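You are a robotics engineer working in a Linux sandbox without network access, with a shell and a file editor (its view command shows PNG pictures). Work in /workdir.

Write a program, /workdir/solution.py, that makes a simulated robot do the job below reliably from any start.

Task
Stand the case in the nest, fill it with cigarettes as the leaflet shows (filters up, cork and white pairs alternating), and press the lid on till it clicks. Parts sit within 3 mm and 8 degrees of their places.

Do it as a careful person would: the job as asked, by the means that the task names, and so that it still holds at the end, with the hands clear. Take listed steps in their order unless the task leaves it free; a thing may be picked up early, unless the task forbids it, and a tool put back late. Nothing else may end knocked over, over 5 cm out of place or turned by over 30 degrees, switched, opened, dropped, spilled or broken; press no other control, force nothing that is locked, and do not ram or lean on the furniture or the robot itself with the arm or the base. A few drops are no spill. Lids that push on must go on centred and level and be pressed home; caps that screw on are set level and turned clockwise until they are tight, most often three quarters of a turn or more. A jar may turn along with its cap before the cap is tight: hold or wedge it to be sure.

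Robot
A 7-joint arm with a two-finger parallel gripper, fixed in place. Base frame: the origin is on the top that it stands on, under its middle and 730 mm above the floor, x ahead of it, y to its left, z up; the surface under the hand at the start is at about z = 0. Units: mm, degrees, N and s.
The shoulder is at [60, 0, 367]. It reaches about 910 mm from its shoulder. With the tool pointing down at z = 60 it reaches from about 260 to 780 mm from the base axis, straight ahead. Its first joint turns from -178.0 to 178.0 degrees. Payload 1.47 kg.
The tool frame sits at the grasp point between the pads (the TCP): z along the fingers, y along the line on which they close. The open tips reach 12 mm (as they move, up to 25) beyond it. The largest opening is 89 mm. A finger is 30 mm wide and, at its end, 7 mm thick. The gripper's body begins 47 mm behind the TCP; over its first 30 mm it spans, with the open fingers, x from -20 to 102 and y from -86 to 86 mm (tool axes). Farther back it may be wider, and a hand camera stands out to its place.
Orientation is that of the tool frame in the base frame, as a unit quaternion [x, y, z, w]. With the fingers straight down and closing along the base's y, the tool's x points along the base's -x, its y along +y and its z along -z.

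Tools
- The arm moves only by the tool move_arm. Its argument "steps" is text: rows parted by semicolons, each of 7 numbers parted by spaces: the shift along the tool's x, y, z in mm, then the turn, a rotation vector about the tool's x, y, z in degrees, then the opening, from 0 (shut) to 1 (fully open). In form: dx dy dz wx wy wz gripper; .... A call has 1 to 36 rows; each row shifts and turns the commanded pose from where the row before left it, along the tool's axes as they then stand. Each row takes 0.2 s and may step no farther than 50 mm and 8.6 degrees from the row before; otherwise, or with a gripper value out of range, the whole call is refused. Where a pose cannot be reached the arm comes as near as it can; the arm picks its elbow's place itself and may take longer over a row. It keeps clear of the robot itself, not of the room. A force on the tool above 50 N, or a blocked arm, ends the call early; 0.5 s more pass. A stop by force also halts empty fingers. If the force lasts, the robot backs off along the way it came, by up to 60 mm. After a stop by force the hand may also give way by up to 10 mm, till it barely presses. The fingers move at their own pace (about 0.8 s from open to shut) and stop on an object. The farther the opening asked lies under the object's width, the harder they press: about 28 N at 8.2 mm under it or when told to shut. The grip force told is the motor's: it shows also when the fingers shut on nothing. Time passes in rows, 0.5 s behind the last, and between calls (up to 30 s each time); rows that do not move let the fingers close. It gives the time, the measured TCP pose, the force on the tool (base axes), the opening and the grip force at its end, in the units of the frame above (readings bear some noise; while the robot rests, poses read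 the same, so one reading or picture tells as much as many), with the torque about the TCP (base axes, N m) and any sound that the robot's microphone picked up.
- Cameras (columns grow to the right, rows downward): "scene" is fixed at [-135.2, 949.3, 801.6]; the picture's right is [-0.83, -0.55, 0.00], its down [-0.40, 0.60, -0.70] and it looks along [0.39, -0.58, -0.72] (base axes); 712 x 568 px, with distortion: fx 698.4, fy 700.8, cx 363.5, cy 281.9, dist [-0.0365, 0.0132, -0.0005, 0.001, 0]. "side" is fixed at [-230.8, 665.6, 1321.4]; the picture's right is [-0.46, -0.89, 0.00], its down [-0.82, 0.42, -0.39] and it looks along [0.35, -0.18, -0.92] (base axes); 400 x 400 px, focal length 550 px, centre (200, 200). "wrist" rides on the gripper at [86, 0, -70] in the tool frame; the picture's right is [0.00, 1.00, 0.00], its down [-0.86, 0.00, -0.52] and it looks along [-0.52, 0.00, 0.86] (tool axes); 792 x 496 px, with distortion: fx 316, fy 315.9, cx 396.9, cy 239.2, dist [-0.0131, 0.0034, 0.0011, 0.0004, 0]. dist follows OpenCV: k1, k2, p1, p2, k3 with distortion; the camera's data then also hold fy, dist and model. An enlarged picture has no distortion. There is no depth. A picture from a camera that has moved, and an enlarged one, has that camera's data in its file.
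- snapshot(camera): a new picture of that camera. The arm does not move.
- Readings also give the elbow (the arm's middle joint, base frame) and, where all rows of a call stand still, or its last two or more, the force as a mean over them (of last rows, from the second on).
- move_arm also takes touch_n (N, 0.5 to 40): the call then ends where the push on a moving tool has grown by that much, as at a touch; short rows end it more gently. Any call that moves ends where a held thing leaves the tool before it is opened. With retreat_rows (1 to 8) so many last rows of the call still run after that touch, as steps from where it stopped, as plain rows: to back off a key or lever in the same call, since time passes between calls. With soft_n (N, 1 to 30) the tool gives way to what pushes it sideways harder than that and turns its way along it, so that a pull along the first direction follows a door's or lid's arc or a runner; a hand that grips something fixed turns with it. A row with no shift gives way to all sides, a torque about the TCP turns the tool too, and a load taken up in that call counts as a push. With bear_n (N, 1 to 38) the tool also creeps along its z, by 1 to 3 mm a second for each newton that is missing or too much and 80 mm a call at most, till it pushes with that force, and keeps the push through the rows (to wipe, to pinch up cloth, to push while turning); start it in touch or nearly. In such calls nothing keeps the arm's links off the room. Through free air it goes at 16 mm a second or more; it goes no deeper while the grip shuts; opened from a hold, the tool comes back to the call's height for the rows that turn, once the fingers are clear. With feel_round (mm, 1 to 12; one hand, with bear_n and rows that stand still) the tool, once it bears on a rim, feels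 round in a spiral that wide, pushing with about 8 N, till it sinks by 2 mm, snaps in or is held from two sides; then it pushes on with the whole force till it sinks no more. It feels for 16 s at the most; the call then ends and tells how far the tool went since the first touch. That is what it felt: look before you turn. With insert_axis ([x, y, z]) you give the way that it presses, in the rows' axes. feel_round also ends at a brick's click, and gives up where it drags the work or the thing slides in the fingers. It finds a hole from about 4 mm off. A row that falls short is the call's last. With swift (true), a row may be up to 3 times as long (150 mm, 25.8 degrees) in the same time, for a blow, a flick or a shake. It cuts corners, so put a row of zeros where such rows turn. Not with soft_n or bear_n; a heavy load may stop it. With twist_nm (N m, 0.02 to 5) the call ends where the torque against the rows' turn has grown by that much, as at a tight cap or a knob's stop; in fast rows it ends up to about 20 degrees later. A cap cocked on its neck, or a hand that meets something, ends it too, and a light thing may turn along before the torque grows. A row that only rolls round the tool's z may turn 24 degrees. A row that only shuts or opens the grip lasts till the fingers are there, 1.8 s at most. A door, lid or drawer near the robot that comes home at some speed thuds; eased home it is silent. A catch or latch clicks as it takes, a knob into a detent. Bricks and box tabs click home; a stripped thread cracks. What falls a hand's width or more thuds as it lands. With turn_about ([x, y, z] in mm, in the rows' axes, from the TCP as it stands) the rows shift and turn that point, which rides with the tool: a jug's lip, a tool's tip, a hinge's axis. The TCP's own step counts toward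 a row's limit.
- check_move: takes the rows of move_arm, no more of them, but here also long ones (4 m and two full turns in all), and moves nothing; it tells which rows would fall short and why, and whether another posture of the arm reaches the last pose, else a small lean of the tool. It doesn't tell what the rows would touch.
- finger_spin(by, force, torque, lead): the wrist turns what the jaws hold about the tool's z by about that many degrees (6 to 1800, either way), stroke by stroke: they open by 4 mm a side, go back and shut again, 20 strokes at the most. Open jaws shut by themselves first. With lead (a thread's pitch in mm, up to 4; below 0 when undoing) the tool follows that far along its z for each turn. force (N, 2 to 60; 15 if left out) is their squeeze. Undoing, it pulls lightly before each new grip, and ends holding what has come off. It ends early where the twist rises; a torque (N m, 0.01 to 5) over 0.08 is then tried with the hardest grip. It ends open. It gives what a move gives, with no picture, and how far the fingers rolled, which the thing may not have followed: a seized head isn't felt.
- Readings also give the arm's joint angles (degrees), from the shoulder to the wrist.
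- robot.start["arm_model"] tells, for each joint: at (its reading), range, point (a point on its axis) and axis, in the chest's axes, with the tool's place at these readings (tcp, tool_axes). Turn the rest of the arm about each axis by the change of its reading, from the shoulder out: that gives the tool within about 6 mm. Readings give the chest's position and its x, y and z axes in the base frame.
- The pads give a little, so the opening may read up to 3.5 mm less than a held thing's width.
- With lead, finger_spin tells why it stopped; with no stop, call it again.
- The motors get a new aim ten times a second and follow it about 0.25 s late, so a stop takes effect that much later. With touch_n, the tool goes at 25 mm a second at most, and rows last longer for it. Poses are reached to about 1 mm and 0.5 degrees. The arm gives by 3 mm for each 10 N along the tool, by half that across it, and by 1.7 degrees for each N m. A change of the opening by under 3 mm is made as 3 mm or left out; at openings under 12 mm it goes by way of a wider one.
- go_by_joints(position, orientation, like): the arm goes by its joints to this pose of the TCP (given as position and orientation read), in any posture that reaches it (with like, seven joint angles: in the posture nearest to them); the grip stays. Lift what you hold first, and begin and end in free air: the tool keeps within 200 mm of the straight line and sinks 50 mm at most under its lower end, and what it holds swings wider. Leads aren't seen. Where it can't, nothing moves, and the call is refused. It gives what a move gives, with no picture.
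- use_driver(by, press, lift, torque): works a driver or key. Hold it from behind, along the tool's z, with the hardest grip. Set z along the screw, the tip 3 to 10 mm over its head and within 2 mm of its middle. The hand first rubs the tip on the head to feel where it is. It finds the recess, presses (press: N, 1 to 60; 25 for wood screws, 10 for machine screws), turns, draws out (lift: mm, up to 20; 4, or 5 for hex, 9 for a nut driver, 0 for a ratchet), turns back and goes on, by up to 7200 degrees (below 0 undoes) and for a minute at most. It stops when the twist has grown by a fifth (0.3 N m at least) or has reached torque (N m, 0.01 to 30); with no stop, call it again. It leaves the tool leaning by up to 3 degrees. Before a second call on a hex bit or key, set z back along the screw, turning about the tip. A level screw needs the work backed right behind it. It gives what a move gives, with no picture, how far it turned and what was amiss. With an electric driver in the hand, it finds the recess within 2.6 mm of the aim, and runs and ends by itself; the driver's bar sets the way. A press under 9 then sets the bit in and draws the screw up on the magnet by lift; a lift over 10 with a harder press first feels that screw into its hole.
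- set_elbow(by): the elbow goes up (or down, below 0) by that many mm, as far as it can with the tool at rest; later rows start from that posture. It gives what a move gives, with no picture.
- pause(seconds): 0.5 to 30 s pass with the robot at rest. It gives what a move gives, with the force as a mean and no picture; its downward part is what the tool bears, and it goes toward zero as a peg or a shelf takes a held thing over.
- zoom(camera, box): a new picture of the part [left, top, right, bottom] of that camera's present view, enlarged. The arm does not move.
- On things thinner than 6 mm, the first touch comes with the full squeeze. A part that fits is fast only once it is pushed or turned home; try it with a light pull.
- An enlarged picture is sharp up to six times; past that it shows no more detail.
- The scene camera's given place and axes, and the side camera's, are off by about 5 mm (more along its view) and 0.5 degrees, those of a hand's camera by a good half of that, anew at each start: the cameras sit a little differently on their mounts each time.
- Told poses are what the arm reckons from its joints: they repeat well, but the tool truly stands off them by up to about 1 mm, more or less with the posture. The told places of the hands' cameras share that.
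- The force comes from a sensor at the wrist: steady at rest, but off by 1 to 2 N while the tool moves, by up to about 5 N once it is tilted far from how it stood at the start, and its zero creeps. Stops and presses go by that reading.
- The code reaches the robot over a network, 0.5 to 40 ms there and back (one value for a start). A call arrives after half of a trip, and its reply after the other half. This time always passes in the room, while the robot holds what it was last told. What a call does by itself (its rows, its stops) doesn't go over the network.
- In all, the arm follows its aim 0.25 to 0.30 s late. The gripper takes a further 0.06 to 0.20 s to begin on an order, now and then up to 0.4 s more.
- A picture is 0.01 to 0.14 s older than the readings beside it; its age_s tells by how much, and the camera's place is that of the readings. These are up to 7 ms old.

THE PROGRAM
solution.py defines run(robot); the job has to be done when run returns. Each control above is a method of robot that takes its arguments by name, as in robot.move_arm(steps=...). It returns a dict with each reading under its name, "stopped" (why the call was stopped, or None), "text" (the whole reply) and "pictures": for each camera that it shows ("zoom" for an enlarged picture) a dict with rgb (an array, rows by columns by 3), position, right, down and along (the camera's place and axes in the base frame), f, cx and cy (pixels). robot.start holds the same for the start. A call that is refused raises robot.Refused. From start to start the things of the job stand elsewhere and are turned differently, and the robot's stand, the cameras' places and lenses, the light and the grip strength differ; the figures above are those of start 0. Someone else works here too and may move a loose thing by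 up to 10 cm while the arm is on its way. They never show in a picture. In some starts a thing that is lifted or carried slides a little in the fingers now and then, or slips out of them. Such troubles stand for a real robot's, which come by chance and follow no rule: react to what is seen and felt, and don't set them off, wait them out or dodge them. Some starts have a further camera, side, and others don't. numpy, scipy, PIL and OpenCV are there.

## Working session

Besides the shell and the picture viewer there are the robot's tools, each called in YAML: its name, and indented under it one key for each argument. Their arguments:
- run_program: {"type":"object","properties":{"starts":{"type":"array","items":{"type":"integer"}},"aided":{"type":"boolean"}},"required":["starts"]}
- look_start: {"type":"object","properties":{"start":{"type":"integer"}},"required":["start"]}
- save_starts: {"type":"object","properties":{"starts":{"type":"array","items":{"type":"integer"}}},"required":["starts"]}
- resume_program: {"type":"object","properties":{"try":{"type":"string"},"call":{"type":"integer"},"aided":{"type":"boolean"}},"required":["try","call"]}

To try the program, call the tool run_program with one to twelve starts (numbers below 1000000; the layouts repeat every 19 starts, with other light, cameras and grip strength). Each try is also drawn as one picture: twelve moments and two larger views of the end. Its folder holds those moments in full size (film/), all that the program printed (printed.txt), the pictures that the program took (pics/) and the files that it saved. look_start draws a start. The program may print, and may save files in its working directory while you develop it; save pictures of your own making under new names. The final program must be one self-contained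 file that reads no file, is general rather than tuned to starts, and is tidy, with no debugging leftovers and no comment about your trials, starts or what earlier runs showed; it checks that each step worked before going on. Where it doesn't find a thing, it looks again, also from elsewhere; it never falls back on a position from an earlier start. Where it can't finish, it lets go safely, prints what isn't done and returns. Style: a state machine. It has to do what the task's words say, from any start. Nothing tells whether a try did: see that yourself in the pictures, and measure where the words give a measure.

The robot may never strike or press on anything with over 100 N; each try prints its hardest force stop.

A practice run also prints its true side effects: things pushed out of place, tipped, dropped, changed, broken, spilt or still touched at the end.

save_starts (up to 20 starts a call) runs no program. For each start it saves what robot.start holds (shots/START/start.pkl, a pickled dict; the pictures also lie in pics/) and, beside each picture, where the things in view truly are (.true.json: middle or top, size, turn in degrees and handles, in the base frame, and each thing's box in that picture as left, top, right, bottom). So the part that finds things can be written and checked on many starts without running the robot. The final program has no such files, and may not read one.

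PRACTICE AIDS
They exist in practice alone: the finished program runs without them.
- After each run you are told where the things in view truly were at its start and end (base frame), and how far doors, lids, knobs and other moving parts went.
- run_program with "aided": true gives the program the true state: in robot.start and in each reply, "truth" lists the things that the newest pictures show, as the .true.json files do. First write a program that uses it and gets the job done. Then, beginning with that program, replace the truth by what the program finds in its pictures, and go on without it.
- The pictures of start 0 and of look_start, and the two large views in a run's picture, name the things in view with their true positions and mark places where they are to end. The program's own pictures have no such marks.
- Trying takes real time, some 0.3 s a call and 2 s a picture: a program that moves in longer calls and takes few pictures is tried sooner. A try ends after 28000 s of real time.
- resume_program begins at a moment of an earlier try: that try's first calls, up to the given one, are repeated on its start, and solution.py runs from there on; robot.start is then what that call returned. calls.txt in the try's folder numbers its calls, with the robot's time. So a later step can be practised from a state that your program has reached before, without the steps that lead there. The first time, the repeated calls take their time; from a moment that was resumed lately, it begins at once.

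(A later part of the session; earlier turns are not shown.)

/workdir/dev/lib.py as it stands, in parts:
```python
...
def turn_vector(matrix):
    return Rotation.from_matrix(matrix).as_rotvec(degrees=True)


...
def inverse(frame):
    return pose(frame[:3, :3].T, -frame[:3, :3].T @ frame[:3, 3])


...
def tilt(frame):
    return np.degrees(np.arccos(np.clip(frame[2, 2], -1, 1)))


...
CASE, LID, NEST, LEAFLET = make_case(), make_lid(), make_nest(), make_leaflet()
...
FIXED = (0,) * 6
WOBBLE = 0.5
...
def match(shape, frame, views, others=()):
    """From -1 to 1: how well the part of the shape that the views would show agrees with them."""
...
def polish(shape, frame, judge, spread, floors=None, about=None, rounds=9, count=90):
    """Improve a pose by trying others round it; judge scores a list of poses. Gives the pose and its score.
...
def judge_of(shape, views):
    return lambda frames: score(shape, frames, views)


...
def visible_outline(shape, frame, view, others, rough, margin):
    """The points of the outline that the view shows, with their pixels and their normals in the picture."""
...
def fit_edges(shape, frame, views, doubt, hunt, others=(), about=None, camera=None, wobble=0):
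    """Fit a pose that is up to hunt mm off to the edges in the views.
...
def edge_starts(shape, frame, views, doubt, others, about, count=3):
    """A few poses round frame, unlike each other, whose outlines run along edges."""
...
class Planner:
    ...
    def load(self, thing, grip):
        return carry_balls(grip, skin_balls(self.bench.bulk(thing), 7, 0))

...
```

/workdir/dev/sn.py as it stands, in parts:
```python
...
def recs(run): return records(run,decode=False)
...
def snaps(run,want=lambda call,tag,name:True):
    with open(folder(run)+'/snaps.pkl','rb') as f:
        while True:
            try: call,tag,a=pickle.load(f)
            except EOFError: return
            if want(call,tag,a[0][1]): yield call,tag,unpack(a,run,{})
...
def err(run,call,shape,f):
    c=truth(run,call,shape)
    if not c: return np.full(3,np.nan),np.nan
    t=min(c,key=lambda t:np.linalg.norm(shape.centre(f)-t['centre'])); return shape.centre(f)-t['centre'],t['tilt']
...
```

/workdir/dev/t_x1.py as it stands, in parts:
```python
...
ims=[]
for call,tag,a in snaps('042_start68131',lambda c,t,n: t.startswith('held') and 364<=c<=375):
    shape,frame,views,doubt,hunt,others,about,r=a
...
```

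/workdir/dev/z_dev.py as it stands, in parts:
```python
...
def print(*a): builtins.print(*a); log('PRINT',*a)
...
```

View /tmp/m.jpg

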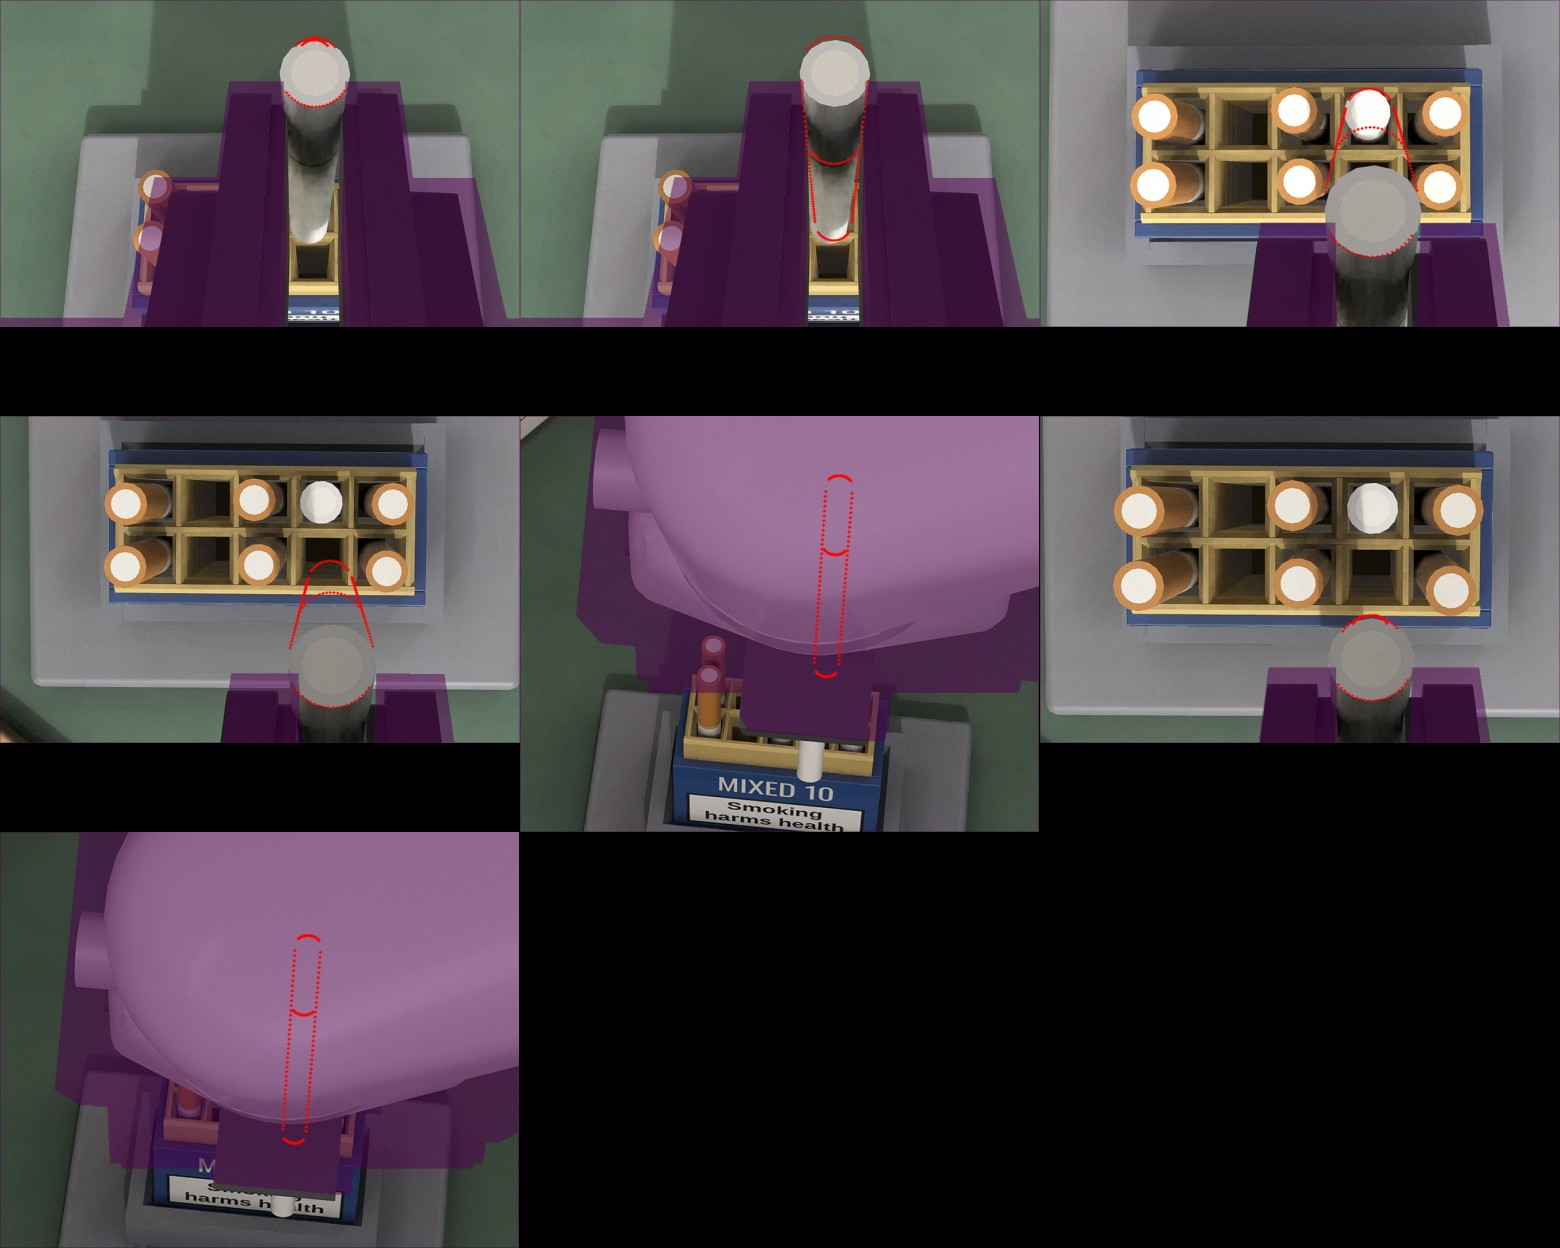

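```bash
cd /workdir/dev && sed -n 60,589p p4_vision.py
```

```text
    def smooth(self):
        return np.sqrt(cv2.GaussianBlur(self.rgb.astype(np.float32), (0, 0), 0.9))

    def known(self):
        """A mask of the pixels that tell something about the things."""
        known = ~self.cover(self.blinds)
        known[[0, -1]] = known[:, [0, -1]] = False
        return known

    @property
    def frame(self):
        return self.told @ self.camera.offset

    def project(self, points, frame=None):
        return self.pixels(carry(inverse(self.frame if frame is None else frame), points))

    def shows(self, points, margin=3, blinds=()):
        pixels = self.project(points)
        seen = ((pixels > margin) & (pixels < self.size - margin)).all(-1)
        for box in [*self.blinds, *blinds]:
            seen &= ~box.hides(self.frame[:3, 3], points)
        return seen

    def cover(self, boxes):
        """A mask of the pixels that the blocks take up."""
        mask = np.zeros(self.rgb.shape[:2], np.uint8)
        for box in boxes:
            skin = box.skin(box.half.max() / 3)
            skin = skin[carry(inverse(self.frame), skin)[:, 2] > 15]
            if len(skin):
                cv2.fillConvexPoly(mask, cv2.convexHull(self.project(skin).round().astype(np.int32)), 1)
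        return mask > 0

    def without(self, boxes):
        """The same view with more blocks blanked out."""
        view = copy.copy(self)
        view.blinds, view.known = self.blinds + boxes, self.known & ~self.cover(boxes)
        return view

    def scale(self, point):
        """How many pixels a mm takes up at the point."""
        return self.focal / np.linalg.norm(point - self.frame[:3, 3])

    def index_of(self, pixels):
        spots = np.clip(pixels + 0.5, 0, self.size - 1).astype(np.intp)
        return spots[..., 1] * self.size[0] + spots[..., 0]

    def edge_field(self, blur):
        """For each pixel, a vector as long as the edge there is clear, at twice the angle of its normal."""
        across, down = (cv2.Sobel(self.smooth, cv2.CV_32F, *order, scale=1 / 8) for order in ((1, 0), (0, 1)))
        field = np.dstack([(across ** 2 - down ** 2).sum(-1), 2 * (across * down).sum(-1)])
        field *= (self.known / (np.linalg.norm(field, axis=-1) + 0.03))[..., None]
        return cv2.GaussianBlur(field, (0, 0), blur).reshape(-1, 2)

    def look_up(self, paint, pixels):
        if not self.paints:
            width = CIGARETTE_WIDTH * self.focal * max(0.3, -self.told[2, 2]) / self.told[2, 3]
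            colours = log_colours(self.rgb) - self.camera.table - (0.2, 0.13, 0)
            # Where the picture is blown out it has lost its colour cast.
            colours[..., :2] *= ramp(self.rgb.min(-1, keepdims=True).astype(np.float32), 232, 212)
            for name, value in paint_maps(colours, width).items():
                self.paints[name] = np.int8(np.round(80 * np.clip(value, -1.5, 1.5)))
        index = self.index_of(pixels)
        return self.paints[paint].take(index) / np.float32(80), self.known.take(index)

    def sample(self, paint, pixels):
        """For each pixel, from -1 to 1: how much it speaks for that paint; 0 where nothing can be told."""
        evidence, known = self.look_up(paint, pixels)
        return evidence * known

    def pixels(self, points):
        """Where points that are given in the camera's own frame show."""
        return points[..., :2] / np.maximum(points[..., 2:], 1) * self.focal + self.centre


def paint_maps(colours, width):
    """The evidence for each paint, from colours in which white paper has no redness and no blueness.

    width is that of a cigarette on the table, in pixels."""
    red, blue, light = cv2.split(colours.astype(np.float32))
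    neutral = ramp(np.hypot(red, blue - 0.02), 0.15, 0.09)
    table = ramp(np.hypot(red + 0.2, (blue + 0.13) * 1.1), 0.16, 0.09)
    paper = neutral * ramp(light, 0.1, 0.35)
    grey = ramp(np.hypot(red + 0.01, blue - 0.05), 0.13, 0.08) * ramp(light, -1.4, -0.9) * ramp(light, 0.75, 0.5)
    warm = ramp(blue, -0.12, -0.2) * ramp(red, -0.06, 0.02)
    gold = warm * ramp(red + 0.42 * blue, 0.02, -0.02) * ramp(blue, -0.2, -0.28)
    cork = ramp(red, 0.27, 0.36) * ramp(blue, -0.35, -0.5) * (1 - gold)
    wood = warm * ramp(red, 0.08, 0.14) * (1 - gold) * (1 - cork)
    bluish = ramp(blue, 0.08, 0.17) * ramp(red, 0.0, -0.06)
    cloth = bluish * ramp(blue + 1.2 * red, 0.03, -0.03) * ramp(blue, 0.47, 0.38) * ramp(light, -0.75, -0.45)
    navy = bluish * (1 - cloth)
    sheen = ramp(blue, -0.16, -0.06) * (1 - table) * (1 - cloth)
    dark = ramp(light, -0.9, -1.4)
    stick = neutral * ramp(light, -0.35, -0.05)
    whiteness = light + np.minimum(np.minimum(red, blue), 0)
    ridge = cv2.morphologyEx(whiteness, cv2.MORPH_TOPHAT, np.ones((int(2.5 * width) | 1,) * 2))
    return {"whiteness": whiteness, "redness": 2 * np.maximum(red, 0.12), "blueness": 2 * blue,
            "streak": stick * ramp(ridge, 0.15, 0.4),
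            "table": 2 * table - 1 + dark * (1 - table), "wood": 2 * wood - 1,
            "grey": 2 * grey - 1, "paper": 2 * stick - 1, "not paper": 1 - 2 * paper,
            "gold": 3 * gold - 1.5 + 0.7 * wood, "cork": 2 * cork - 1 + 0.6 * wood,
            "paper stick": stick, "cork stick": cork,
            "blue": np.maximum(2 * navy + 0.6 * cloth, np.maximum(1.3 * sheen, 0.9 * dark)) - 1,
            "navy or gold": 2 * np.maximum(navy, gold) - 1,
            "hollow": np.maximum(2 * navy, 1.3 * dark) - 1,
            "label": 2 * np.maximum(neutral, 0.45 * (1 - table)) - 1, "print": 2 * np.maximum(navy, 0.7 * sheen) - 1}


def paint_score(shape, frames, views):
    """For each pose: the area over which the views show the shape's paints, less that where they don't."""
    frames = np.asarray(frames, np.float32)
    total = np.zeros(len(frames))
    for view in views:
        seen = inverse(view.frame).astype(np.float32) @ frames
        axes, place = seen[:, :3, :3].transpose(0, 2, 1), seen[:, None, :3, 3]
        for paint, patches in shape.patches.items():
            patches = np.asarray(patches, np.float32)
            points = patches[:, :3] @ axes + place
            area = -np.einsum("npk,npk->np", patches[:, 3:] @ axes, points) / np.linalg.norm(points, axis=-1)
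            total += (np.maximum(area, 0) * view.sample(paint, view.pixels(points))).sum(1)
    return total / len(views)


def paint_match(shape, frame, views, others=()):
    """The share of the shape, as the views would show it, that has the right paint: from -1 to 1."""
    score = area = 0.0
    for view, (paint, patches) in itertools.product(views, shape.patches.items()):
        patches = np.array(patches)
        points = carry(frame, patches[:, :3])
        rays = view.frame[:3, 3] - points
        facing = (patches[:, 3:] @ frame[:3, :3].T * rays).sum(1) / np.linalg.norm(rays, axis=1)
        weights = np.maximum(facing, 0) * view.shows(points, blinds=others)
        score, area = score + weights @ view.sample(paint, view.project(points)), area + weights.sum()
    return score / max(area, 300.0)


STATIONS = np.r_[0, np.arange(2.5, CIGARETTE_LENGTH, 5), CIGARETTE_LENGTH].astype(np.float32)
STATION_WEIGHTS = np.r_[4, np.ones(len(STATIONS) - 2), 4]


def stick_evidence(shape, frames, view):
    """For each pose of a cigarette and each station along it: how well it stands out from what is beside it."""
    def stands_out(paint, inner, outer):
        (a, a_known), (b, b_known) = view.look_up(paint, view.pixels(inner)), view.look_up(paint, view.pixels(outer))
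        return np.clip((a - b) / 0.3, -0.5, 1) * a_known * b_known

    def flanks(paint, points):
        wide = [stands_out(paint, points, points + side * 9 * across) for side in (-1, 1)]
        snug = [stands_out(paint, points + side * 2.2 * across, points + side * 6 * across) for side in (-1, 1)]
        return (np.minimum(*wide) + np.minimum(*snug)) / 2

    seen = (inverse(view.frame) @ frames).astype(np.float32)
    axis = seen[:, None, :3, 2]
    points = seen[:, None, :3, 3] + STATIONS[:, None] * axis
    ray = points[:, 10:11] / np.linalg.norm(points[:, 10:11], axis=-1, keepdims=True)
    across = np.cross(axis, ray)
    across /= np.linalg.norm(across, axis=-1, keepdims=True) + 1e-6
    outward = np.cross(ray, across) * np.float32([[-1], [1]])
    ends = points[:, [0, -1]] + outward * np.abs((axis * ray).sum(-1, keepdims=True)) * CIGARETTE_WIDTH / 2
    tips = stands_out("whiteness", ends - 2.5 * outward, ends + 2.5 * outward)
    joint = np.searchsorted(STATIONS, CIGARETTE_LENGTH - FILTER_LENGTH)
    filter_paint = "redness" if shape.kind == "cork" else "whiteness"
    if shape.kind == "cork":
        tips[:, 1] = np.maximum(tips[:, 1], stands_out(filter_paint, ends - 1.2 * outward, ends + 2.5 * outward)[:, 1])
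    sides = flanks("whiteness", points[:, 1:joint]), flanks(filter_paint, points[:, joint:-1])
    return np.column_stack([tips[:, 0], *sides, tips[:, 1]])


def score(shape, frames, views):
    """For each pose: how much the views speak for it."""
    if isinstance(shape, Cigarette):
        return np.mean([stick_evidence(shape, frames, view) @ STATION_WEIGHTS for view in views], axis=0)
    return paint_score(shape, frames, views)


def match(shape, frame, views, others=()):
    """From -1 to 1: how well the part of the shape that the views would show agrees with them."""
    if not isinstance(shape, Cigarette):
        return paint_match(shape, frame, views, others)
    weights = [STATION_WEIGHTS * view.shows(carry(frame, STATIONS[:, None] * UP), blinds=others) for view in views]
    evidence = [stick_evidence(shape, frame[None], view)[0] for view in views]
    return np.sum(np.multiply(weights, evidence)) / max(np.sum(weights), 6)


def varied(frame, about, steps):
    """The poses that frame takes when about, which carries it, is nudged by each of the steps."""
    moves = np.tile(np.eye(4), (len(steps), 1, 1))
    moves[:, :3, :3], moves[:, :3, 3] = Rotation.from_rotvec(steps[:, 3:], degrees=True).as_matrix(), steps[:, :3]
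    return about @ moves @ (inverse(about) @ frame)


def polish(shape, frame, judge, spread, floors=None, about=None, rounds=9, count=90):
    """Improve a pose by trying others round it; judge scores a list of poses. Gives the pose and its score.

    spread is a doubt as for fit_edges. With floors (lowest, highest), the lowest corner is kept between them."""
    def tried(steps):
        frames = varied(frame, about, steps)
        if floors:
            lowest = (frames[:, 2, :3] @ shape.corners.T).min(1) + frames[:, 2, 3]
            frames[:, 2, 3] += np.clip(lowest, *floors) - lowest
        return frames

    about = pose(place=shape.centre(frame)) if about is None else about
    random = np.random.default_rng(0)
    middle, spread = np.zeros(6), np.array(spread, float)
    for _ in range(rounds):
        steps = middle + random.normal(size=(count, 6)) * spread * (np.arange(count) > 0)[:, None]
        best = steps[np.argsort(-judge(tried(steps)))[:count // 8]]
        middle, spread = best.mean(0), 0.55 * spread + 0.36 * np.sqrt(((best - middle) ** 2).mean(0))
    return tried(middle[None])[0], judge(tried(middle[None]))[0]


def judge_of(shape, views):
    return lambda frames: score(shape, frames, views)


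def likely_places(views, paint, height, size, area, count, blinds=()):
    """The spots on the table where most of a paint is seen at that height; area is (x, y, reach)."""
    ticks = np.arange(-area[2], area[2] + 1, 5.0)
    grid = np.stack(np.meshgrid(ticks + area[0], ticks + area[1], [height], indexing="ij"), -1)[:, :, 0]
    evidence = witnesses = 0
    for view in views:
        shown = view.shows(grid, blinds=blinds)
        evidence = evidence + shown * np.maximum(view.sample(paint, view.project(grid)), -0.3)
        witnesses = witnesses + shown
    window = (int(size / 5) | 1,) * 2
    seen = cv2.blur(np.maximum(evidence, 0) / (witnesses + 1), window)
    contrast = seen - 0.5 * cv2.blur(seen, (2 * window[0] + 1,) * 2)
    contrast[(np.hypot(grid[..., 0], grid[..., 1]) > 1000) | (ROBOT_STAND[0].distance(grid * (1, 1, 0) + UP) < 0)] = 0
    places = []
    while len(places) < count and contrast.max() > 0.004:
        places.append(grid[np.unravel_index(contrast.argmax(), contrast.shape)][:2])
        contrast[np.linalg.norm(grid[..., :2] - places[-1], axis=-1) < 0.7 * size] = 0
    return places


def search(shape, views, places, stride, floors=(0, 0), rests=None, keep=4):
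    """Poses of the shape near the places that fit the paints, best first, each with its score."""
    loose = floors[1] > floors[0]
    shifts = stride * np.array(list(itertools.product((-1, 0, 1), (-1, 0, 1), (0,))))
    starts = []
    for place, rest in itertools.product(places, rests or shape.rests):
        turned = [shape.resting(rest, *place, yaw, np.mean(floors)) for yaw in range(0, 360, 15)]
        frames = [shifted(frame, shift) for frame in turned for shift in shifts]
        scores = paint_score(shape, frames, views).reshape(2, -1)
        starts += [(half.max(), frames[k * len(half) + half.argmax()]) for k, half in enumerate(scores)]
    spread = np.array([0.7 * stride, 0.7 * stride, 4 * loose, 5 * loose, 5 * loose, 8])
    starts.sort(key=lambda start: -start[0])
    found = [polish(shape, frame, judge_of(shape, views), spread, floors) for _, frame in starts[:2 * keep]]
    return sorted(found, key=lambda result: -result[1])[:keep]


def search_stick(shape, views, place, scatter):
    """The pose of a cigarette that passes near the place and fits the views best, with its score.

    A crowd of guesses, each a middle and a way from there to the filter's end, is bred by differential evolution."""
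    def scored(sticks):
        sticks[:, 3:] *= half / np.linalg.norm(sticks[:, 3:], axis=1, keepdims=True)
        sticks[:, 2] = np.maximum(sticks[:, 2], np.abs(sticks[:, 5]) + 2)
        frames = np.tile(np.eye(4), (len(sticks), 1, 1))
        frames[:, :3, 2], frames[:, :3, 3] = sticks[:, 3:] / half, sticks[:, :3] - sticks[:, 3:]
        return score(shape, frames, views)

    random, half, crowd = np.random.default_rng(0), CIGARETTE_LENGTH / 2, 120
    ways = Rotation.random(2500, random).apply(UP * half)
    ways[::2, 2] = 0
    middles = place + random.normal(0, scatter, ways.shape) + ways * random.uniform(-0.8, 0.8, (len(ways), 1))
    sticks = np.c_[middles, ways]
    scores = scored(sticks)
    for _ in range(50):
        best = np.argsort(-scores)[:crowd]
        sticks, scores = sticks[best], scores[best]
        leaders = sticks[random.integers(crowd // 5, size=crowd)]
        pull = leaders - sticks + random.permutation(sticks) - random.permutation(sticks)
        young = sticks + 0.6 * pull + random.normal(0, 0.4, sticks.shape)
        young[::8, 3:] *= -1
        rivals = scored(young)
        sticks[rivals > scores], scores = young[rivals > scores], np.maximum(scores, rivals)
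    middle, way = np.split(sticks[scores.argmax()], 2)
    return pose(turn_onto(UP, way / half), middle - way), scores.max()


def visible_outline(shape, frame, view, others, rough, margin):
    """The points of the outline that the view shows, with their pixels and their normals in the picture."""
    eye = view.frame[:3, 3]
    own, directions = shape.outline(carry(inverse(frame), eye), rough)
    points = carry(frame, own)
    seen = view.shows(points, margin, others)
    for box in shape.solids(frame):
        seen &= ~box.hides(eye, points, slack=0.8)
    pixels = view.project(points)
    along = view.project(points + directions @ frame[:3, :3].T) - pixels
    length = np.linalg.norm(along, axis=1, keepdims=True)
    seen &= length[:, 0] > 0.2 * view.scale(shape.centre(frame))
    return own[seen], pixels[seen], along[seen, ::-1] * (1, -1) / length[seen]


def edge_judge(shape, frame, views, others):
    """A judge of poses near frame: how much of their outline runs along edges in the views."""
    def judge(frames):
        total = np.zeros(len(frames))
        for view, own, facing, field in evidence:
            seen = (inverse(view.frame) @ frames).astype(np.float32)
            pixels = view.pixels(own @ seen[:, :3, :3].transpose(0, 2, 1) + seen[:, None, :3, 3])
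            total += np.einsum("npk,pk->n", field[view.index_of(pixels)], facing)
        return total

    evidence = []
    for view in views:
        own, _, normals = visible_outline(shape, frame, view, others, False, 0)
        facing = np.c_[normals[:, 0] ** 2 - normals[:, 1] ** 2, 2 * normals.prod(1)]
        field = view.edge_field(0.6 * view.scale(shape.centre(frame)))
        evidence.append((view, np.float32(own), np.float32(facing), field))
    return judge


def match_edges(shape, frame, view, hunt, reach, others=()):
    """Pair the visible points of the shape's outline with edges in the picture.

    The outline as a whole may lie up to hunt mm off, and each point up to reach mm more. Gives the points,
    their normals in the picture, the edges' places along these, and how many points were tried."""
    scale = view.scale(shape.centre(frame))
    hunt, reach = hunt * scale, max(2.0, reach * scale)
    own, pixels, normals = visible_outline(shape, frame, view, others, hunt > 0, reach + 4)
    if not len(own):
        return own, pixels, np.zeros(0), 0
    ticks, strengths, offsets = edge_profiles(view, pixels, normals, hunt + reach)
    expected = np.zeros(len(own))
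    if hunt:
        nearby = cv2.dilate(strengths, np.ones((1, 2 * int(reach) + 1)))
        nearby = cv2.GaussianBlur(nearby, (4 * int(reach) + 1, 1), reach)
        shifts = np.array([shift for shift in itertools.product(np.linspace(-hunt, hunt, 21), repeat=2)
                           if np.hypot(*shift) <= hunt])
        columns = np.round((shifts @ normals.T - ticks[0]) * 2).astype(int)
        votes = nearby[np.arange(len(own)), columns].sum(1) * (1 - 0.15 * (shifts ** 2).sum(1) / hunt ** 2)
        expected = normals @ shifts[votes.argmax()]
    away = (ticks - expected[:, None]) / reach
    pull = strengths * np.exp(-away ** 2) * (np.abs(away) <= 1)
    found = pull.max(1) > 0
    places = (pixels * normals).sum(1) + offsets[np.arange(len(own)), pull.argmax(1)]
    return own[found], normals[found], places[found], len(own)


def edge_profiles(view, pixels, normals, span):
    """Along each normal, in steps of half a pixel: the strength of any edge there, and its exact place."""
    ticks = np.arange(-np.ceil(span) - 2, np.ceil(span) + 2.1, 0.5)
    profile = 0
    for side in (-1.5, 0, 1.5):
        spots = (pixels + normals[:, ::-1] * (side, -side))[:, None] + normals[:, None] * ticks[:, None]
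        profile = profile + cv2.remap(view.smooth, spots.astype(np.float32), None, cv2.INTER_LINEAR,
                                      borderMode=cv2.BORDER_REPLICATE) / 3
    slope, ticks = np.linalg.norm(profile[:, 3:] - profile[:, :-3], axis=-1), ticks[1:-4] + 0.75
    before, here, after = slope[:, :-2], slope[:, 1:-1], slope[:, 2:]
    peaks = (here > before) & (here >= after) & (here > 0.13)
    bend = np.minimum(before - 2 * here + after, -1e-6)
    return ticks, peaks * np.sqrt(np.minimum(here, 1.5)), ticks + 0.25 * (before - after) / bend


def edge_errors(frame, view, matches, offset):
    """In mm, how far each point of the outline lies from the edge that it was paired with."""
    own, normals, places, _ = matches
    points, eye = carry(frame, own), view.told @ offset
    depth = np.linalg.norm(points - eye[:3, 3], axis=1)
    return ((view.project(points, eye) * normals).sum(1) - places) * depth / view.focal


def least_squares(errors, doubt, tolerances, start):
    """The step that makes the errors small, outliers aside, and stays within about doubt of zero."""
    step, free = start.copy(), doubt > 0
    for tolerance in tolerances:
        now = errors(step)
        jacobian = np.array([(errors(step + 0.01 * unit) - now) / 0.01 for unit in np.eye(len(step))[free]]).T
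        weights = 0.1 / (1 + (now / tolerance) ** 2) ** 2 / tolerances[-1] ** 2
        normal = jacobian.T * weights @ jacobian + np.diag(doubt[free] ** -2)
        step[free] -= np.linalg.solve(normal, jacobian.T * weights @ now + step[free] / doubt[free] ** 2)
    return step


def fit_edges(shape, frame, views, doubt, hunt, others=(), about=None, camera=None, wobble=0):
    """Fit a pose that is up to hunt mm off to the edges in the views.

    doubt holds for shifts and turns of the frame about, by default upright at the shape's middle. With a camera,
    its offset is fitted too. Each view may be off by about wobble mm. Gives the pose and the share of the outline
    that lies on edges; that tends to a half where hardly any of the outline shows."""
    about = pose(place=shape.centre(frame)) if about is None else about
    prior, mount = inverse(about) @ frame, camera and camera.offset
    doubt = np.r_[doubt, camera.doubt if camera else FIXED, np.full(3 * len(views), wobble)].astype(float)
    moved = np.zeros(len(doubt))

    def frames(step):
        common = nudged(about, step[:6]) @ prior
        return [shifted(common, shift) for shift in step[12:].reshape(-1, 3)]

    def errors(step):
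        offsets = [nudged(mount, step[6:12]) if view.camera is camera else view.camera.offset for view in views]
        return np.concatenate([edge_errors(*seen) for seen in zip(frames(step), views, matches, offsets)])

    rounds = (1, 0.8 + hunt / 4), (0.6, 0.8 + hunt / 6), (0.3, 0.8 + hunt / 12), (0, 0.8), (0, 0.55), (0, 0.45)
    for share, reach in rounds:
        matches = [match_edges(shape, guess, view, hunt * share, reach, others)
                   for guess, view in zip(frames(moved), views)]
        moved = least_squares(errors, doubt, reach * 0.45 + hunt * share * np.array([1, 0.2, 0]), moved)
        if camera:
            camera.offset = nudged(mount, moved[6:12])
    good, tried = (np.abs(errors(moved)) < 0.35).sum(), sum(count for *_, count in matches)
    return nudged(about, moved[:6]) @ prior, (good + max(0, 20 - tried) / 2) / max(20, tried)


def filter_end(frame, views, others):
    """From -1 to 1: whether the end of a cigarette's filter is white, as it has to be; 0 if no view shows it."""
    spots = carry(frame, [UP * CIGARETTE_LENGTH + level(angle) * 1.2 for angle in range(0, 360, 45)])
    rays = [view.frame[:3, 3] - spots[0] for view in views]
    evidence = [view.sample("paper", view.project(spots)).mean() for view, ray in zip(views, rays)
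                if ray @ frame[:3, 2] > 0.35 * np.linalg.norm(ray) and view.shows(spots, blinds=others).all()]
    return max(evidence, default=0)


def merit(shape, fit, views, others):
    """How good a fit is, which is a pose and its share of good edges: 3 at the most."""
    return 2 * fit[1] + match(shape, fit[0], views, others)


def open_merit(shape, fit, views, others):
    """The merit of a fit for a thing that is out of the fingers' shade, where a filter's end has to show white."""
    flaw = min(0, filter_end(fit[0], views, others)) if isinstance(shape, Cigarette) else 0
    return merit(shape, fit, views, others) + flaw


def refine(shape, frame, views, doubt, hunt, others, about=None, wobble=0):
    """Fit a pose to the edges: as it is, as the paints would have it, and from where edges beckon.

    Gives the best fit and its share of good edges, which is cut the more, the farther the fit lies beyond the doubt."""
    def fit_from(start, reach):
        fitted, share = fit_edges(shape, start, views, doubt, reach, others, about, wobble=wobble)
        move = inverse(about) @ fitted @ inverse(frame) @ about
        surprise = np.r_[move[:3, 3], turn_vector(move[:3, :3])] / np.maximum(doubt, 1)
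        return fitted, share - 0.06 * np.log1p(surprise @ surprise)

    about = pose(place=shape.centre(frame)) if about is None else about
    painted = polish(shape, frame, judge_of(shape, views), 2 * np.array(doubt), about=about, count=160)[0]
    fits = [fit_from(start, hunt) for start in (frame, painted)]
    fits += [fit_from(start, hunt / 4) for start in edge_starts(shape, frame, views, doubt, others, about)]
    return max(fits, key=lambda fit: merit(shape, fit, views, others))


def edge_starts(shape, frame, views, doubt, others, about, count=3):
    """A few poses round frame, unlike each other, whose outlines run along edges."""
    random, judge = np.random.default_rng(0), edge_judge(shape, frame, views, others)
    steps = random.normal(size=(3000, 6)) * doubt * random.uniform(0.8, 2.5, (3000, 1))
    for size in (0.25, 0.1):
        best = steps[np.argsort(-judge(varied(frame, about, steps)))[:40]]
        steps = np.repeat(best, 25, axis=0) + random.normal(size=(1000, 6)) * doubt * size
    frames = varied(frame, about, steps)
    corners = shape.corners @ frames[:, :3, :3].transpose(0, 2, 1) + frames[:, None, :3, 3]
    scores, starts = judge(frames), []
    while len(starts) < count and scores.max() > -np.inf:
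        starts.append(frames[scores.argmax()])
        scores[np.linalg.norm(corners - corners[scores.argmax()], axis=-1).max(1) < 3] = -np.inf
    return starts


def fit_camera(shape, place, views):
    """Fit a thing on the table and the offset of the views' camera together. Gives the pose and its share."""
    camera, fits = views[0].camera, []
    for depth in (0, -6, 6):
        camera.offset = pose(place=(0, 0, depth))
        frame = search(shape, views, [place], 6, keep=1)[0][0]
        for hunt in (8, 4):
            frame, share = fit_edges(shape, frame, views, ON_THE_TABLE, hunt, camera=camera, wobble=WOBBLE / 2)
        fits.append((frame, share, camera.offset))
    frame, share, camera.offset = max(fits, key=lambda fit: fit[1])
    return frame, share


def identify(shape, guess, views, others, admits, seats=()):
    """The pose of a case, lid or nest near the guess that fits close views best, with its share of good edges.

    admits tells whether a pose is possible at all."""
    doubt = FREE if isinstance(shape, Packet) else ON_THE_TABLE
    starts = [guess, *seats]
    for frame, _ in search(shape, views, [shape.centre(guess)[:2]], 7, shape.floors, keep=3):
        rest = max(shape.rests, key=lambda rest: abs(rest[2, :3] @ frame[2, :3]) + 0.1 * rest[2, 2] * frame[2, 2])
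        flat = pose(turn_onto(frame[:3, :3] @ rest[2, :3] * np.sign(rest[2, :3] @ frame[2, :3]), UP) @ frame[:3, :3])
        flats = [shape.resting(flat, *shape.centre(frame)[:2], 0, floor) for floor in set(shape.floors)]
        starts.append(frame)
        starts += [polish(shape, start, judge_of(shape, views), (3, 3, 0, 0, 0, 3), rounds=5)[0] for start in flats]
    starts = [fit_edges(shape, start, views, doubt, 5, others, wobble=WOBBLE)[0] for start in starts]
    fits = [fit_edges(shape, start, views, doubt, 2, others, wobble=WOBBLE) for start in starts]
    fits = [(frame, share * admits(frame)) for frame, share in fits]
    frame, share = max(fits, key=lambda fit: merit(shape, fit, views, others))
    if shape is LID:
        frame = max(frame, frame @ LID.upended, key=lambda way: way_up(way, views, others))
    return frame, share


def way_up(frame, views, others):
    """How much speaks for the lid being this way up: its print, and the inner rim in views that face its mouth."""
    rays = [carry(inverse(frame), view.frame[:3, 3]) - LID.middle for view in views]
    rims = [fit_edges(LID_MOUTH, frame, [view], FIXED, 0.8, others, wobble=WOBBLE)[1] - 0.28
            for view, ray in zip(views, rays) if ray[2] < -0.75 * np.linalg.norm(ray)]
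    return match(LID, frame, views, others) + sum(rims) / len(views)


def ring_strength(frame, views, others):
    """How clearly the views show the gold ring that a white cigarette has where its filter begins."""
    heights, total = np.arange(-10, 10, 0.2), 0.0
    for view in views:
        eye = carry(inverse(frame), view.frame[:3, 3])
        lines = [level(bearing(eye) + angle) * CIGARETTE_WIDTH / 2 for angle in (-30, -15, 0, 15, 30)]
        points = carry(frame, np.array(lines)[:, None] + UP * (CIGARETTE_LENGTH - FILTER_LENGTH + heights[:, None]))
        if view.shows(points[2], blinds=others).mean() > 0.7:
            blueness = view.sample("blueness", view.project(points)).mean(0)
            total += np.median(blueness) - blueness[np.abs(heights) < 4].min()
    return total


def identify_stick(shape, guess, views, others):
    """The pose of a cigarette near the guess that fits close views best, with its share of good edges."""
    frame, share = refine(shape, guess, views, (4, 4, 4, 6, 6, 6), 3, others, wobble=WOBBLE)
    if shape.kind == "white":
        frame = max(frame, frame @ shape.upended, key=lambda way: ring_strength(way, views, others) + 0.1 * way[2, 2])
    for floor in (0, BOARD_TOP):
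        middle = np.r_[shape.centre(frame)[:2], floor + CIGARETTE_WIDTH / 2]
        if abs(tilt(frame) - 90) < 3.5 and abs(shape.centre(frame)[2] - middle[2]) < 3.5:
            axes = turn([0, 0, bearing(frame[:3, 2])]) @ turn([0, 90, 0])
            lying = pose(axes, middle - axes @ shape.middle)
            frame = fit_edges(shape, lying, views, (2, 2, 0, 0, 0, 2), 2, others, wobble=WOBBLE)[0]
    return shape.squared(frame), share
```

```bash
cd /workdir/dev && cat t_held3.py; cat par.sh; ls ../runs/*/snaps.pkl | sed 's/.*runs.//; s/_.*//' | uniq -c | tr '\n' ' '; df -h /workdir | tail -1
cat > t_x2.py <<'E'
from sn import *
for call,tag,a in snaps('042_start68131',lambda c,t,n: t.startswith('held') and 364<=c<=368):
    shape,frame,views,doubt,hunt,others,about,r=a
    painted = polish(shape, frame, judge_of(shape, views), 2 * np.array(doubt), about=about, count=160)[0]
    for st,h in [(frame,hunt),(painted,hunt)]+[(s,hunt/4) for s in edge_starts(shape, frame, views, doubt, others, about)]:
        f,q=fit_edges(shape,st,views,doubt,h,others,about,wobble=WOBBLE/2)
        print(call,f'{tilt(st):.1f} {tilt(f):.1f} q{q:.2f} m{match(shape,f,views,others):.2f}',len(visible_outline(shape,f,views[0],others,False,0)[0]),err('042_start68131',call,shape,f))
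E
python t_x2.py
```

```text
import glob,sys
from sn import *
for d in sorted(glob.glob('/workdir/runs/02[34]_*'))[int(sys.argv[1])::2]:
    run=d.split('/')[-1]; R=recs(run); out=[]
    for call,tag,a in snaps(run,lambda c,t,n:t.startswith('held(') and n in('lid','case')):
        shape,frame,views,doubt,hunt,others,about,r=a
        w=next(x[2]['width'] for x in R[call::-1] if 'width' in x[2])
        f0=shifted(frame,about[:3,1]*(about[:3,1]@(about[:3,3]-shape.centre(frame))))
        f,q=refine(shape.pinched((inverse(about)@frame)[1,:3],w),f0,views,doubt,hunt,others,about,WOBBLE/2)
        y=lambda f:carry(inverse(about),shape.centre(f))[1]
        out.append(f'{shape.name[0]}{len(views)} {r[1]:.2f}>{q:.2f} y{y(r[0]):.1f}>{y(f):.1f}'+(f' D{gap(f,r[0])[0]:.0f}/{gap(f,r[0])[1]:.0f}' if gap(f,r[0])[0]>2 or gap(f,r[0])[1]>1.5 else ''))
    print(run[4:],' | '.join(out),flush=True)
export OMP_NUM_THREADS=1 OPENBLAS_NUM_THREADS=1; (python $1 "range(0,10)" > /tmp/s1.txt 2>&1 & python $1 "range(10,19)" > /tmp/s2.txt 2>&1; wait); cat /tmp/s1.txt /tmp/s2.txt
      7 016       8 020       8 021       8 022       8 023       8 024       8 025       8 026       8 027       8 028       1 030       8 031      10 032      11 033      10 039      10 040      10 041      10 042 /dev/vda        252G   23G   59G  29% /
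365 0.2 0.5 q0.96 m0.32 106 (array([ 0. ,  1.3, -0.7]), 1)
365 21.8 21.0 q0.92 m0.90 51 (array([ -2.3, -16. ,   5. ]), 1)
365 5.7 6.1 q0.93 m0.08 135 (array([ 0.3,  3. , -8. ]), 1)
365 0.5 0.5 q0.99 m0.30 107 (array([ 0.1,  1.2, -0.5]), 1)
365 5.4 5.5 q0.91 m0.08 131 (array([ 0.4,  4. , -4.4]), 1)
368 0.1 0.4 q0.98 m0.25 52 (array([ -2.8, -17.2,  -1.5]), 21)
368 6.1 7.0 q0.90 m0.65 61 (array([ -2.8, -23. ,  -0.1]), 21)
368 0.1 0.2 q0.98 m0.37 51 (array([ -2.4, -17.1,  -2.6]), 21)
368 0.1 0.1 q0.96 m0.34 51 (array([ -2.3, -17.2,   1.4]), 21)
368 0.3 0.6 q0.98 m0.38 55 (array([ -2.6, -17.1,  -5.5]), 21)
```

```bash
cd /workdir/dev && cat > t_x3.py <<'E'
import glob,sys,pickle
from sn import *
out=[]
for d in sorted(glob.glob('/workdir/runs/0[234]*_*/snaps.pkl'))[::-1][int(sys.argv[1])::2]:
    run=d.split('/')[-2]
    if run<'026' or not any('truth' in r[2] for r in recs(run)[:2]): continue
    try:
      for call,tag,a in snaps(run,lambda c,t,n:t.startswith('held(') and 'cig' in n):
        shape,frame,views,doubt,hunt,others,about,r=a
        painted = polish(shape, frame, judge_of(shape, views), 2 * np.array(doubt), about=about, count=160)[0]
        H=[]
        for st,h in [(frame,hunt),(painted,hunt)]+[(s,hunt/4) for s in edge_starts(shape, frame, views, doubt, others, about)]:
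            f,q=fit_edges(shape,st,views,doubt,h,others,about,wobble=WOBBLE/2)
            move = inverse(about) @ f @ inverse(frame) @ about
            su = np.r_[move[:3, 3], turn_vector(move[:3, :3])] / np.maximum(doubt, 1)
            e,t=err(run,call,shape,f)
            H.append((q,0.06*np.log1p(su@su),match(shape,f,views,others),sum(len(visible_outline(shape,f,v,others,False,0)[0]) for v in views),*e,t,tilt(f)))
        out.append((run,call,len(views),shape.kind,np.array(H)))
    except Exception as x: print(run,x)
    pickle.dump(out,open(f'/tmp/h{sys.argv[1]}.pkl','wb'))
E
export OMP_NUM_THREADS=1 OPENBLAS_NUM_THREADS=1; time (python t_x3.py 0 & python t_x3.py 1; wait)
```

```text
real	6m23.294s
user	12m24.750s
sys	0m6.613s
```

```bash
cd /workdir/dev && cat > t_x4.py <<'E'
import pickle,numpy as np
np.set_printoptions(linewidth=200,precision=2,suppress=True)
D=pickle.load(open('/tmp/h0.pkl','rb'))+pickle.load(open('/tmp/h1.pkl','rb'))
print(len(D))
crit={'now':lambda H:2*(H[:,0]-H[:,1])+H[:,2]}
for w in (0.5,0.25,0): crit[f'm{w}']=lambda H,w=w:2*(H[:,0]-H[:,1])+w*H[:,2]
for p in (0.15,0.25,0.5):
  for w in (1,0.5): crit[f'n{p} m{w}']=lambda H,p=p,w=w:(2*(H[:,0]-H[:,1])+w*H[:,2])*(H[:,3]/max(1,H[:,3].max()))**p
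E=lambda h:np.hypot(h[4],h[5])+0.3*abs(h[6])+0.8*max(0,abs(h[7]-h[8])-1)
crit['oracle']=lambda H:-np.array([E(h) for h in H])
for k,c in crit.items():
    e=np.array([E(H[c(H).argmax()]) for *_,H in D]); ok=~np.isnan(e); e=e[ok]
    print(f'{k:12s} mean {e.mean():.2f} >3:{(e>3).sum()} >4:{(e>4).sum()} >6:{(e>6).sum()} >10:{(e>10).sum()}')
for run,call,nv,kind,H in D:
    h=H[crit['now'](H).argmax()]; o=H[crit['oracle'](H).argmax()]
    if E(h)>4 and E(h)>E(o)+2: print(run,call,nv,kind,h,o)
E
python t_x4.py
```

```text
1550
now          mean 1.39 >3:55 >4:13 >6:5 >10:4
m0.5         mean 1.37 >3:55 >4:11 >6:4 >10:3
m0.25        mean 1.38 >3:56 >4:11 >6:4 >10:3
m0           mean 1.38 >3:58 >4:12 >6:4 >10:3
n0.15 m1     mean 1.38 >3:55 >4:13 >6:4 >10:3
n0.15 m0.5   mean 1.38 >3:56 >4:12 >6:4 >10:3
n0.25 m1     mean 1.38 >3:57 >4:13 >6:4 >10:3
n0.25 m0.5   mean 1.38 >3:58 >4:12 >6:4 >10:3
n0.5 m1      mean 1.39 >3:58 >4:14 >6:4 >10:3
n0.5 m0.5    mean 1.39 >3:60 >4:14 >6:4 >10:3
oracle       mean 1.24 >3:38 >4:6 >6:3 >10:3
042_start68131 365 1 white [  0.92   0.19   0.9   51.    -2.34 -16.03   5.02   1.    20.99] [  0.99   0.04   0.3  107.     0.13   1.24  -0.46   1.     0.5 ]
042_start68131 371 2 white [  0.93   0.     0.23  57.    -2.76 -22.04  -3.41  28.     0.77] [  0.46   0.19   0.18  80.    -1.95  -9.35 -17.51  28.    15.41]
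042_start66071 284 1 cork [  1.     0.06   0.61 120.    -1.96  -2.64  -5.73   1.     1.92] [  0.94   0.03   0.58 121.    -0.94  -1.87  -2.     1.     0.39]
042_start66071 288 1 cork [  0.97   0.     0.61 120.    -3.28  -2.82  -4.9    3.     1.08] [  0.94   0.1    0.6  122.    -1.01  -1.45  -0.97   3.     2.33]
```

```bash
cd /workdir/dev && cat >> t_x4.py <<'E'
c=lambda H:2*(H[:,0]-H[:,1])+H[:,2]+np.minimum(0,(H[:,3]+1)/(H[0,3]+1)-0.8)
for run,call,nv,kind,H in D:
    a,b=crit['now'](H).argmax(),c(H).argmax()
    if a!=b: print('CHG',run,call,f'{E(H[a]):.1f} -> {E(H[b]):.1f}')
E
python t_x4.py | grep CHG
cat > t_cal3.py <<'E'
import glob,sys
from sn import *
for d in sorted(glob.glob('/workdir/runs/0[234]*_*/snaps.pkl'))[::-1][int(sys.argv[1])::2]:
    run=d.split('/')[-2]
    if run<'024': continue
    for call,tag,a in snaps(run,lambda c,t,n:t=='calib'):
        shape,frame,views,r=a
        q=[fit_edges(NEST,frame,[v],FIXED,1,wobble=WOBBLE)[1] for v in views]
        m=[match(NEST,frame,[v]) for v in views]
        print(f'{min(q):.2f} {min(m):.2f}',run,call,f'{r[1]:.2f}',np.round(q,2).tolist(),np.round(m,2).tolist(),flush=True)
E
export OMP_NUM_THREADS=1 OPENBLAS_NUM_THREADS=1; (python t_cal3.py 0 >/tmp/c0.txt & python t_cal3.py 1 >/tmp/c1.txt; wait); cat /tmp/c[01].txt | wc -l; sort -n /tmp/c[01].txt | head -8; sort -k2 -n /tmp/c[01].txt | head -5
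```

```text
CHG 042_start68131 365 32.9 -> 1.5
110
0.07 0.00 042_start66071 30 0.81 [1.0, 1.0, 1.0, 1.0, 0.07] [1.0, 0.99, 0.99, 0.98, 0.0]
0.58 0.92 028_start114 28 0.81 [0.9, 1.0, 1.0, 0.62, 0.58] [0.97, 0.98, 0.96, 0.97, 0.92]
0.76 0.96 032_start35678 28 0.80 [1.0, 1.0, 1.0, 0.96, 0.76] [0.96, 1.0, 1.0, 0.99, 0.98]
0.84 0.96 025_start92 28 0.95 [0.98, 0.84, 0.91, 1.0, 1.0] [0.96, 0.99, 0.98, 0.97, 0.97]
0.84 0.98 033_start46734 32 0.97 [0.84, 1.0, 1.0, 1.0, 1.0] [1.0, 0.99, 0.98, 0.99, 0.98]
0.84 0.98 039_start46734 32 0.97 [0.84, 1.0, 1.0, 1.0, 1.0] [1.0, 0.99, 0.98, 0.99, 0.98]
0.85 0.94 026_start95 28 0.89 [0.85, 1.0, 1.0, 1.0, 1.0] [0.98, 0.98, 0.95, 0.96, 0.94]
0.85 0.94 026_start99 28 0.96 [0.98, 0.85, 0.99, 1.0, 0.99] [1.0, 0.99, 0.94, 0.99, 0.96]
0.07 0.00 042_start66071 30 0.81 [1.0, 1.0, 1.0, 1.0, 0.07] [1.0, 0.99, 0.99, 0.98, 0.0]
0.91 0.91 032_start34567 30 0.98 [1.0, 0.91, 0.98, 1.0, 1.0] [0.95, 0.95, 0.95, 0.95, 0.91]
0.95 0.91 025_start82 28 0.99 [0.98, 0.95, 1.0, 1.0, 1.0] [0.96, 0.95, 0.94, 0.91, 0.95]
0.95 0.91 042_start65556 28 0.99 [0.99, 0.95, 1.0, 1.0, 1.0] [0.94, 0.95, 0.95, 0.96, 0.91]
0.99 0.91 026_start101 30 1.00 [1.0, 0.99, 1.0, 1.0, 1.0] [0.95, 0.95, 0.95, 0.94, 0.91]
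```

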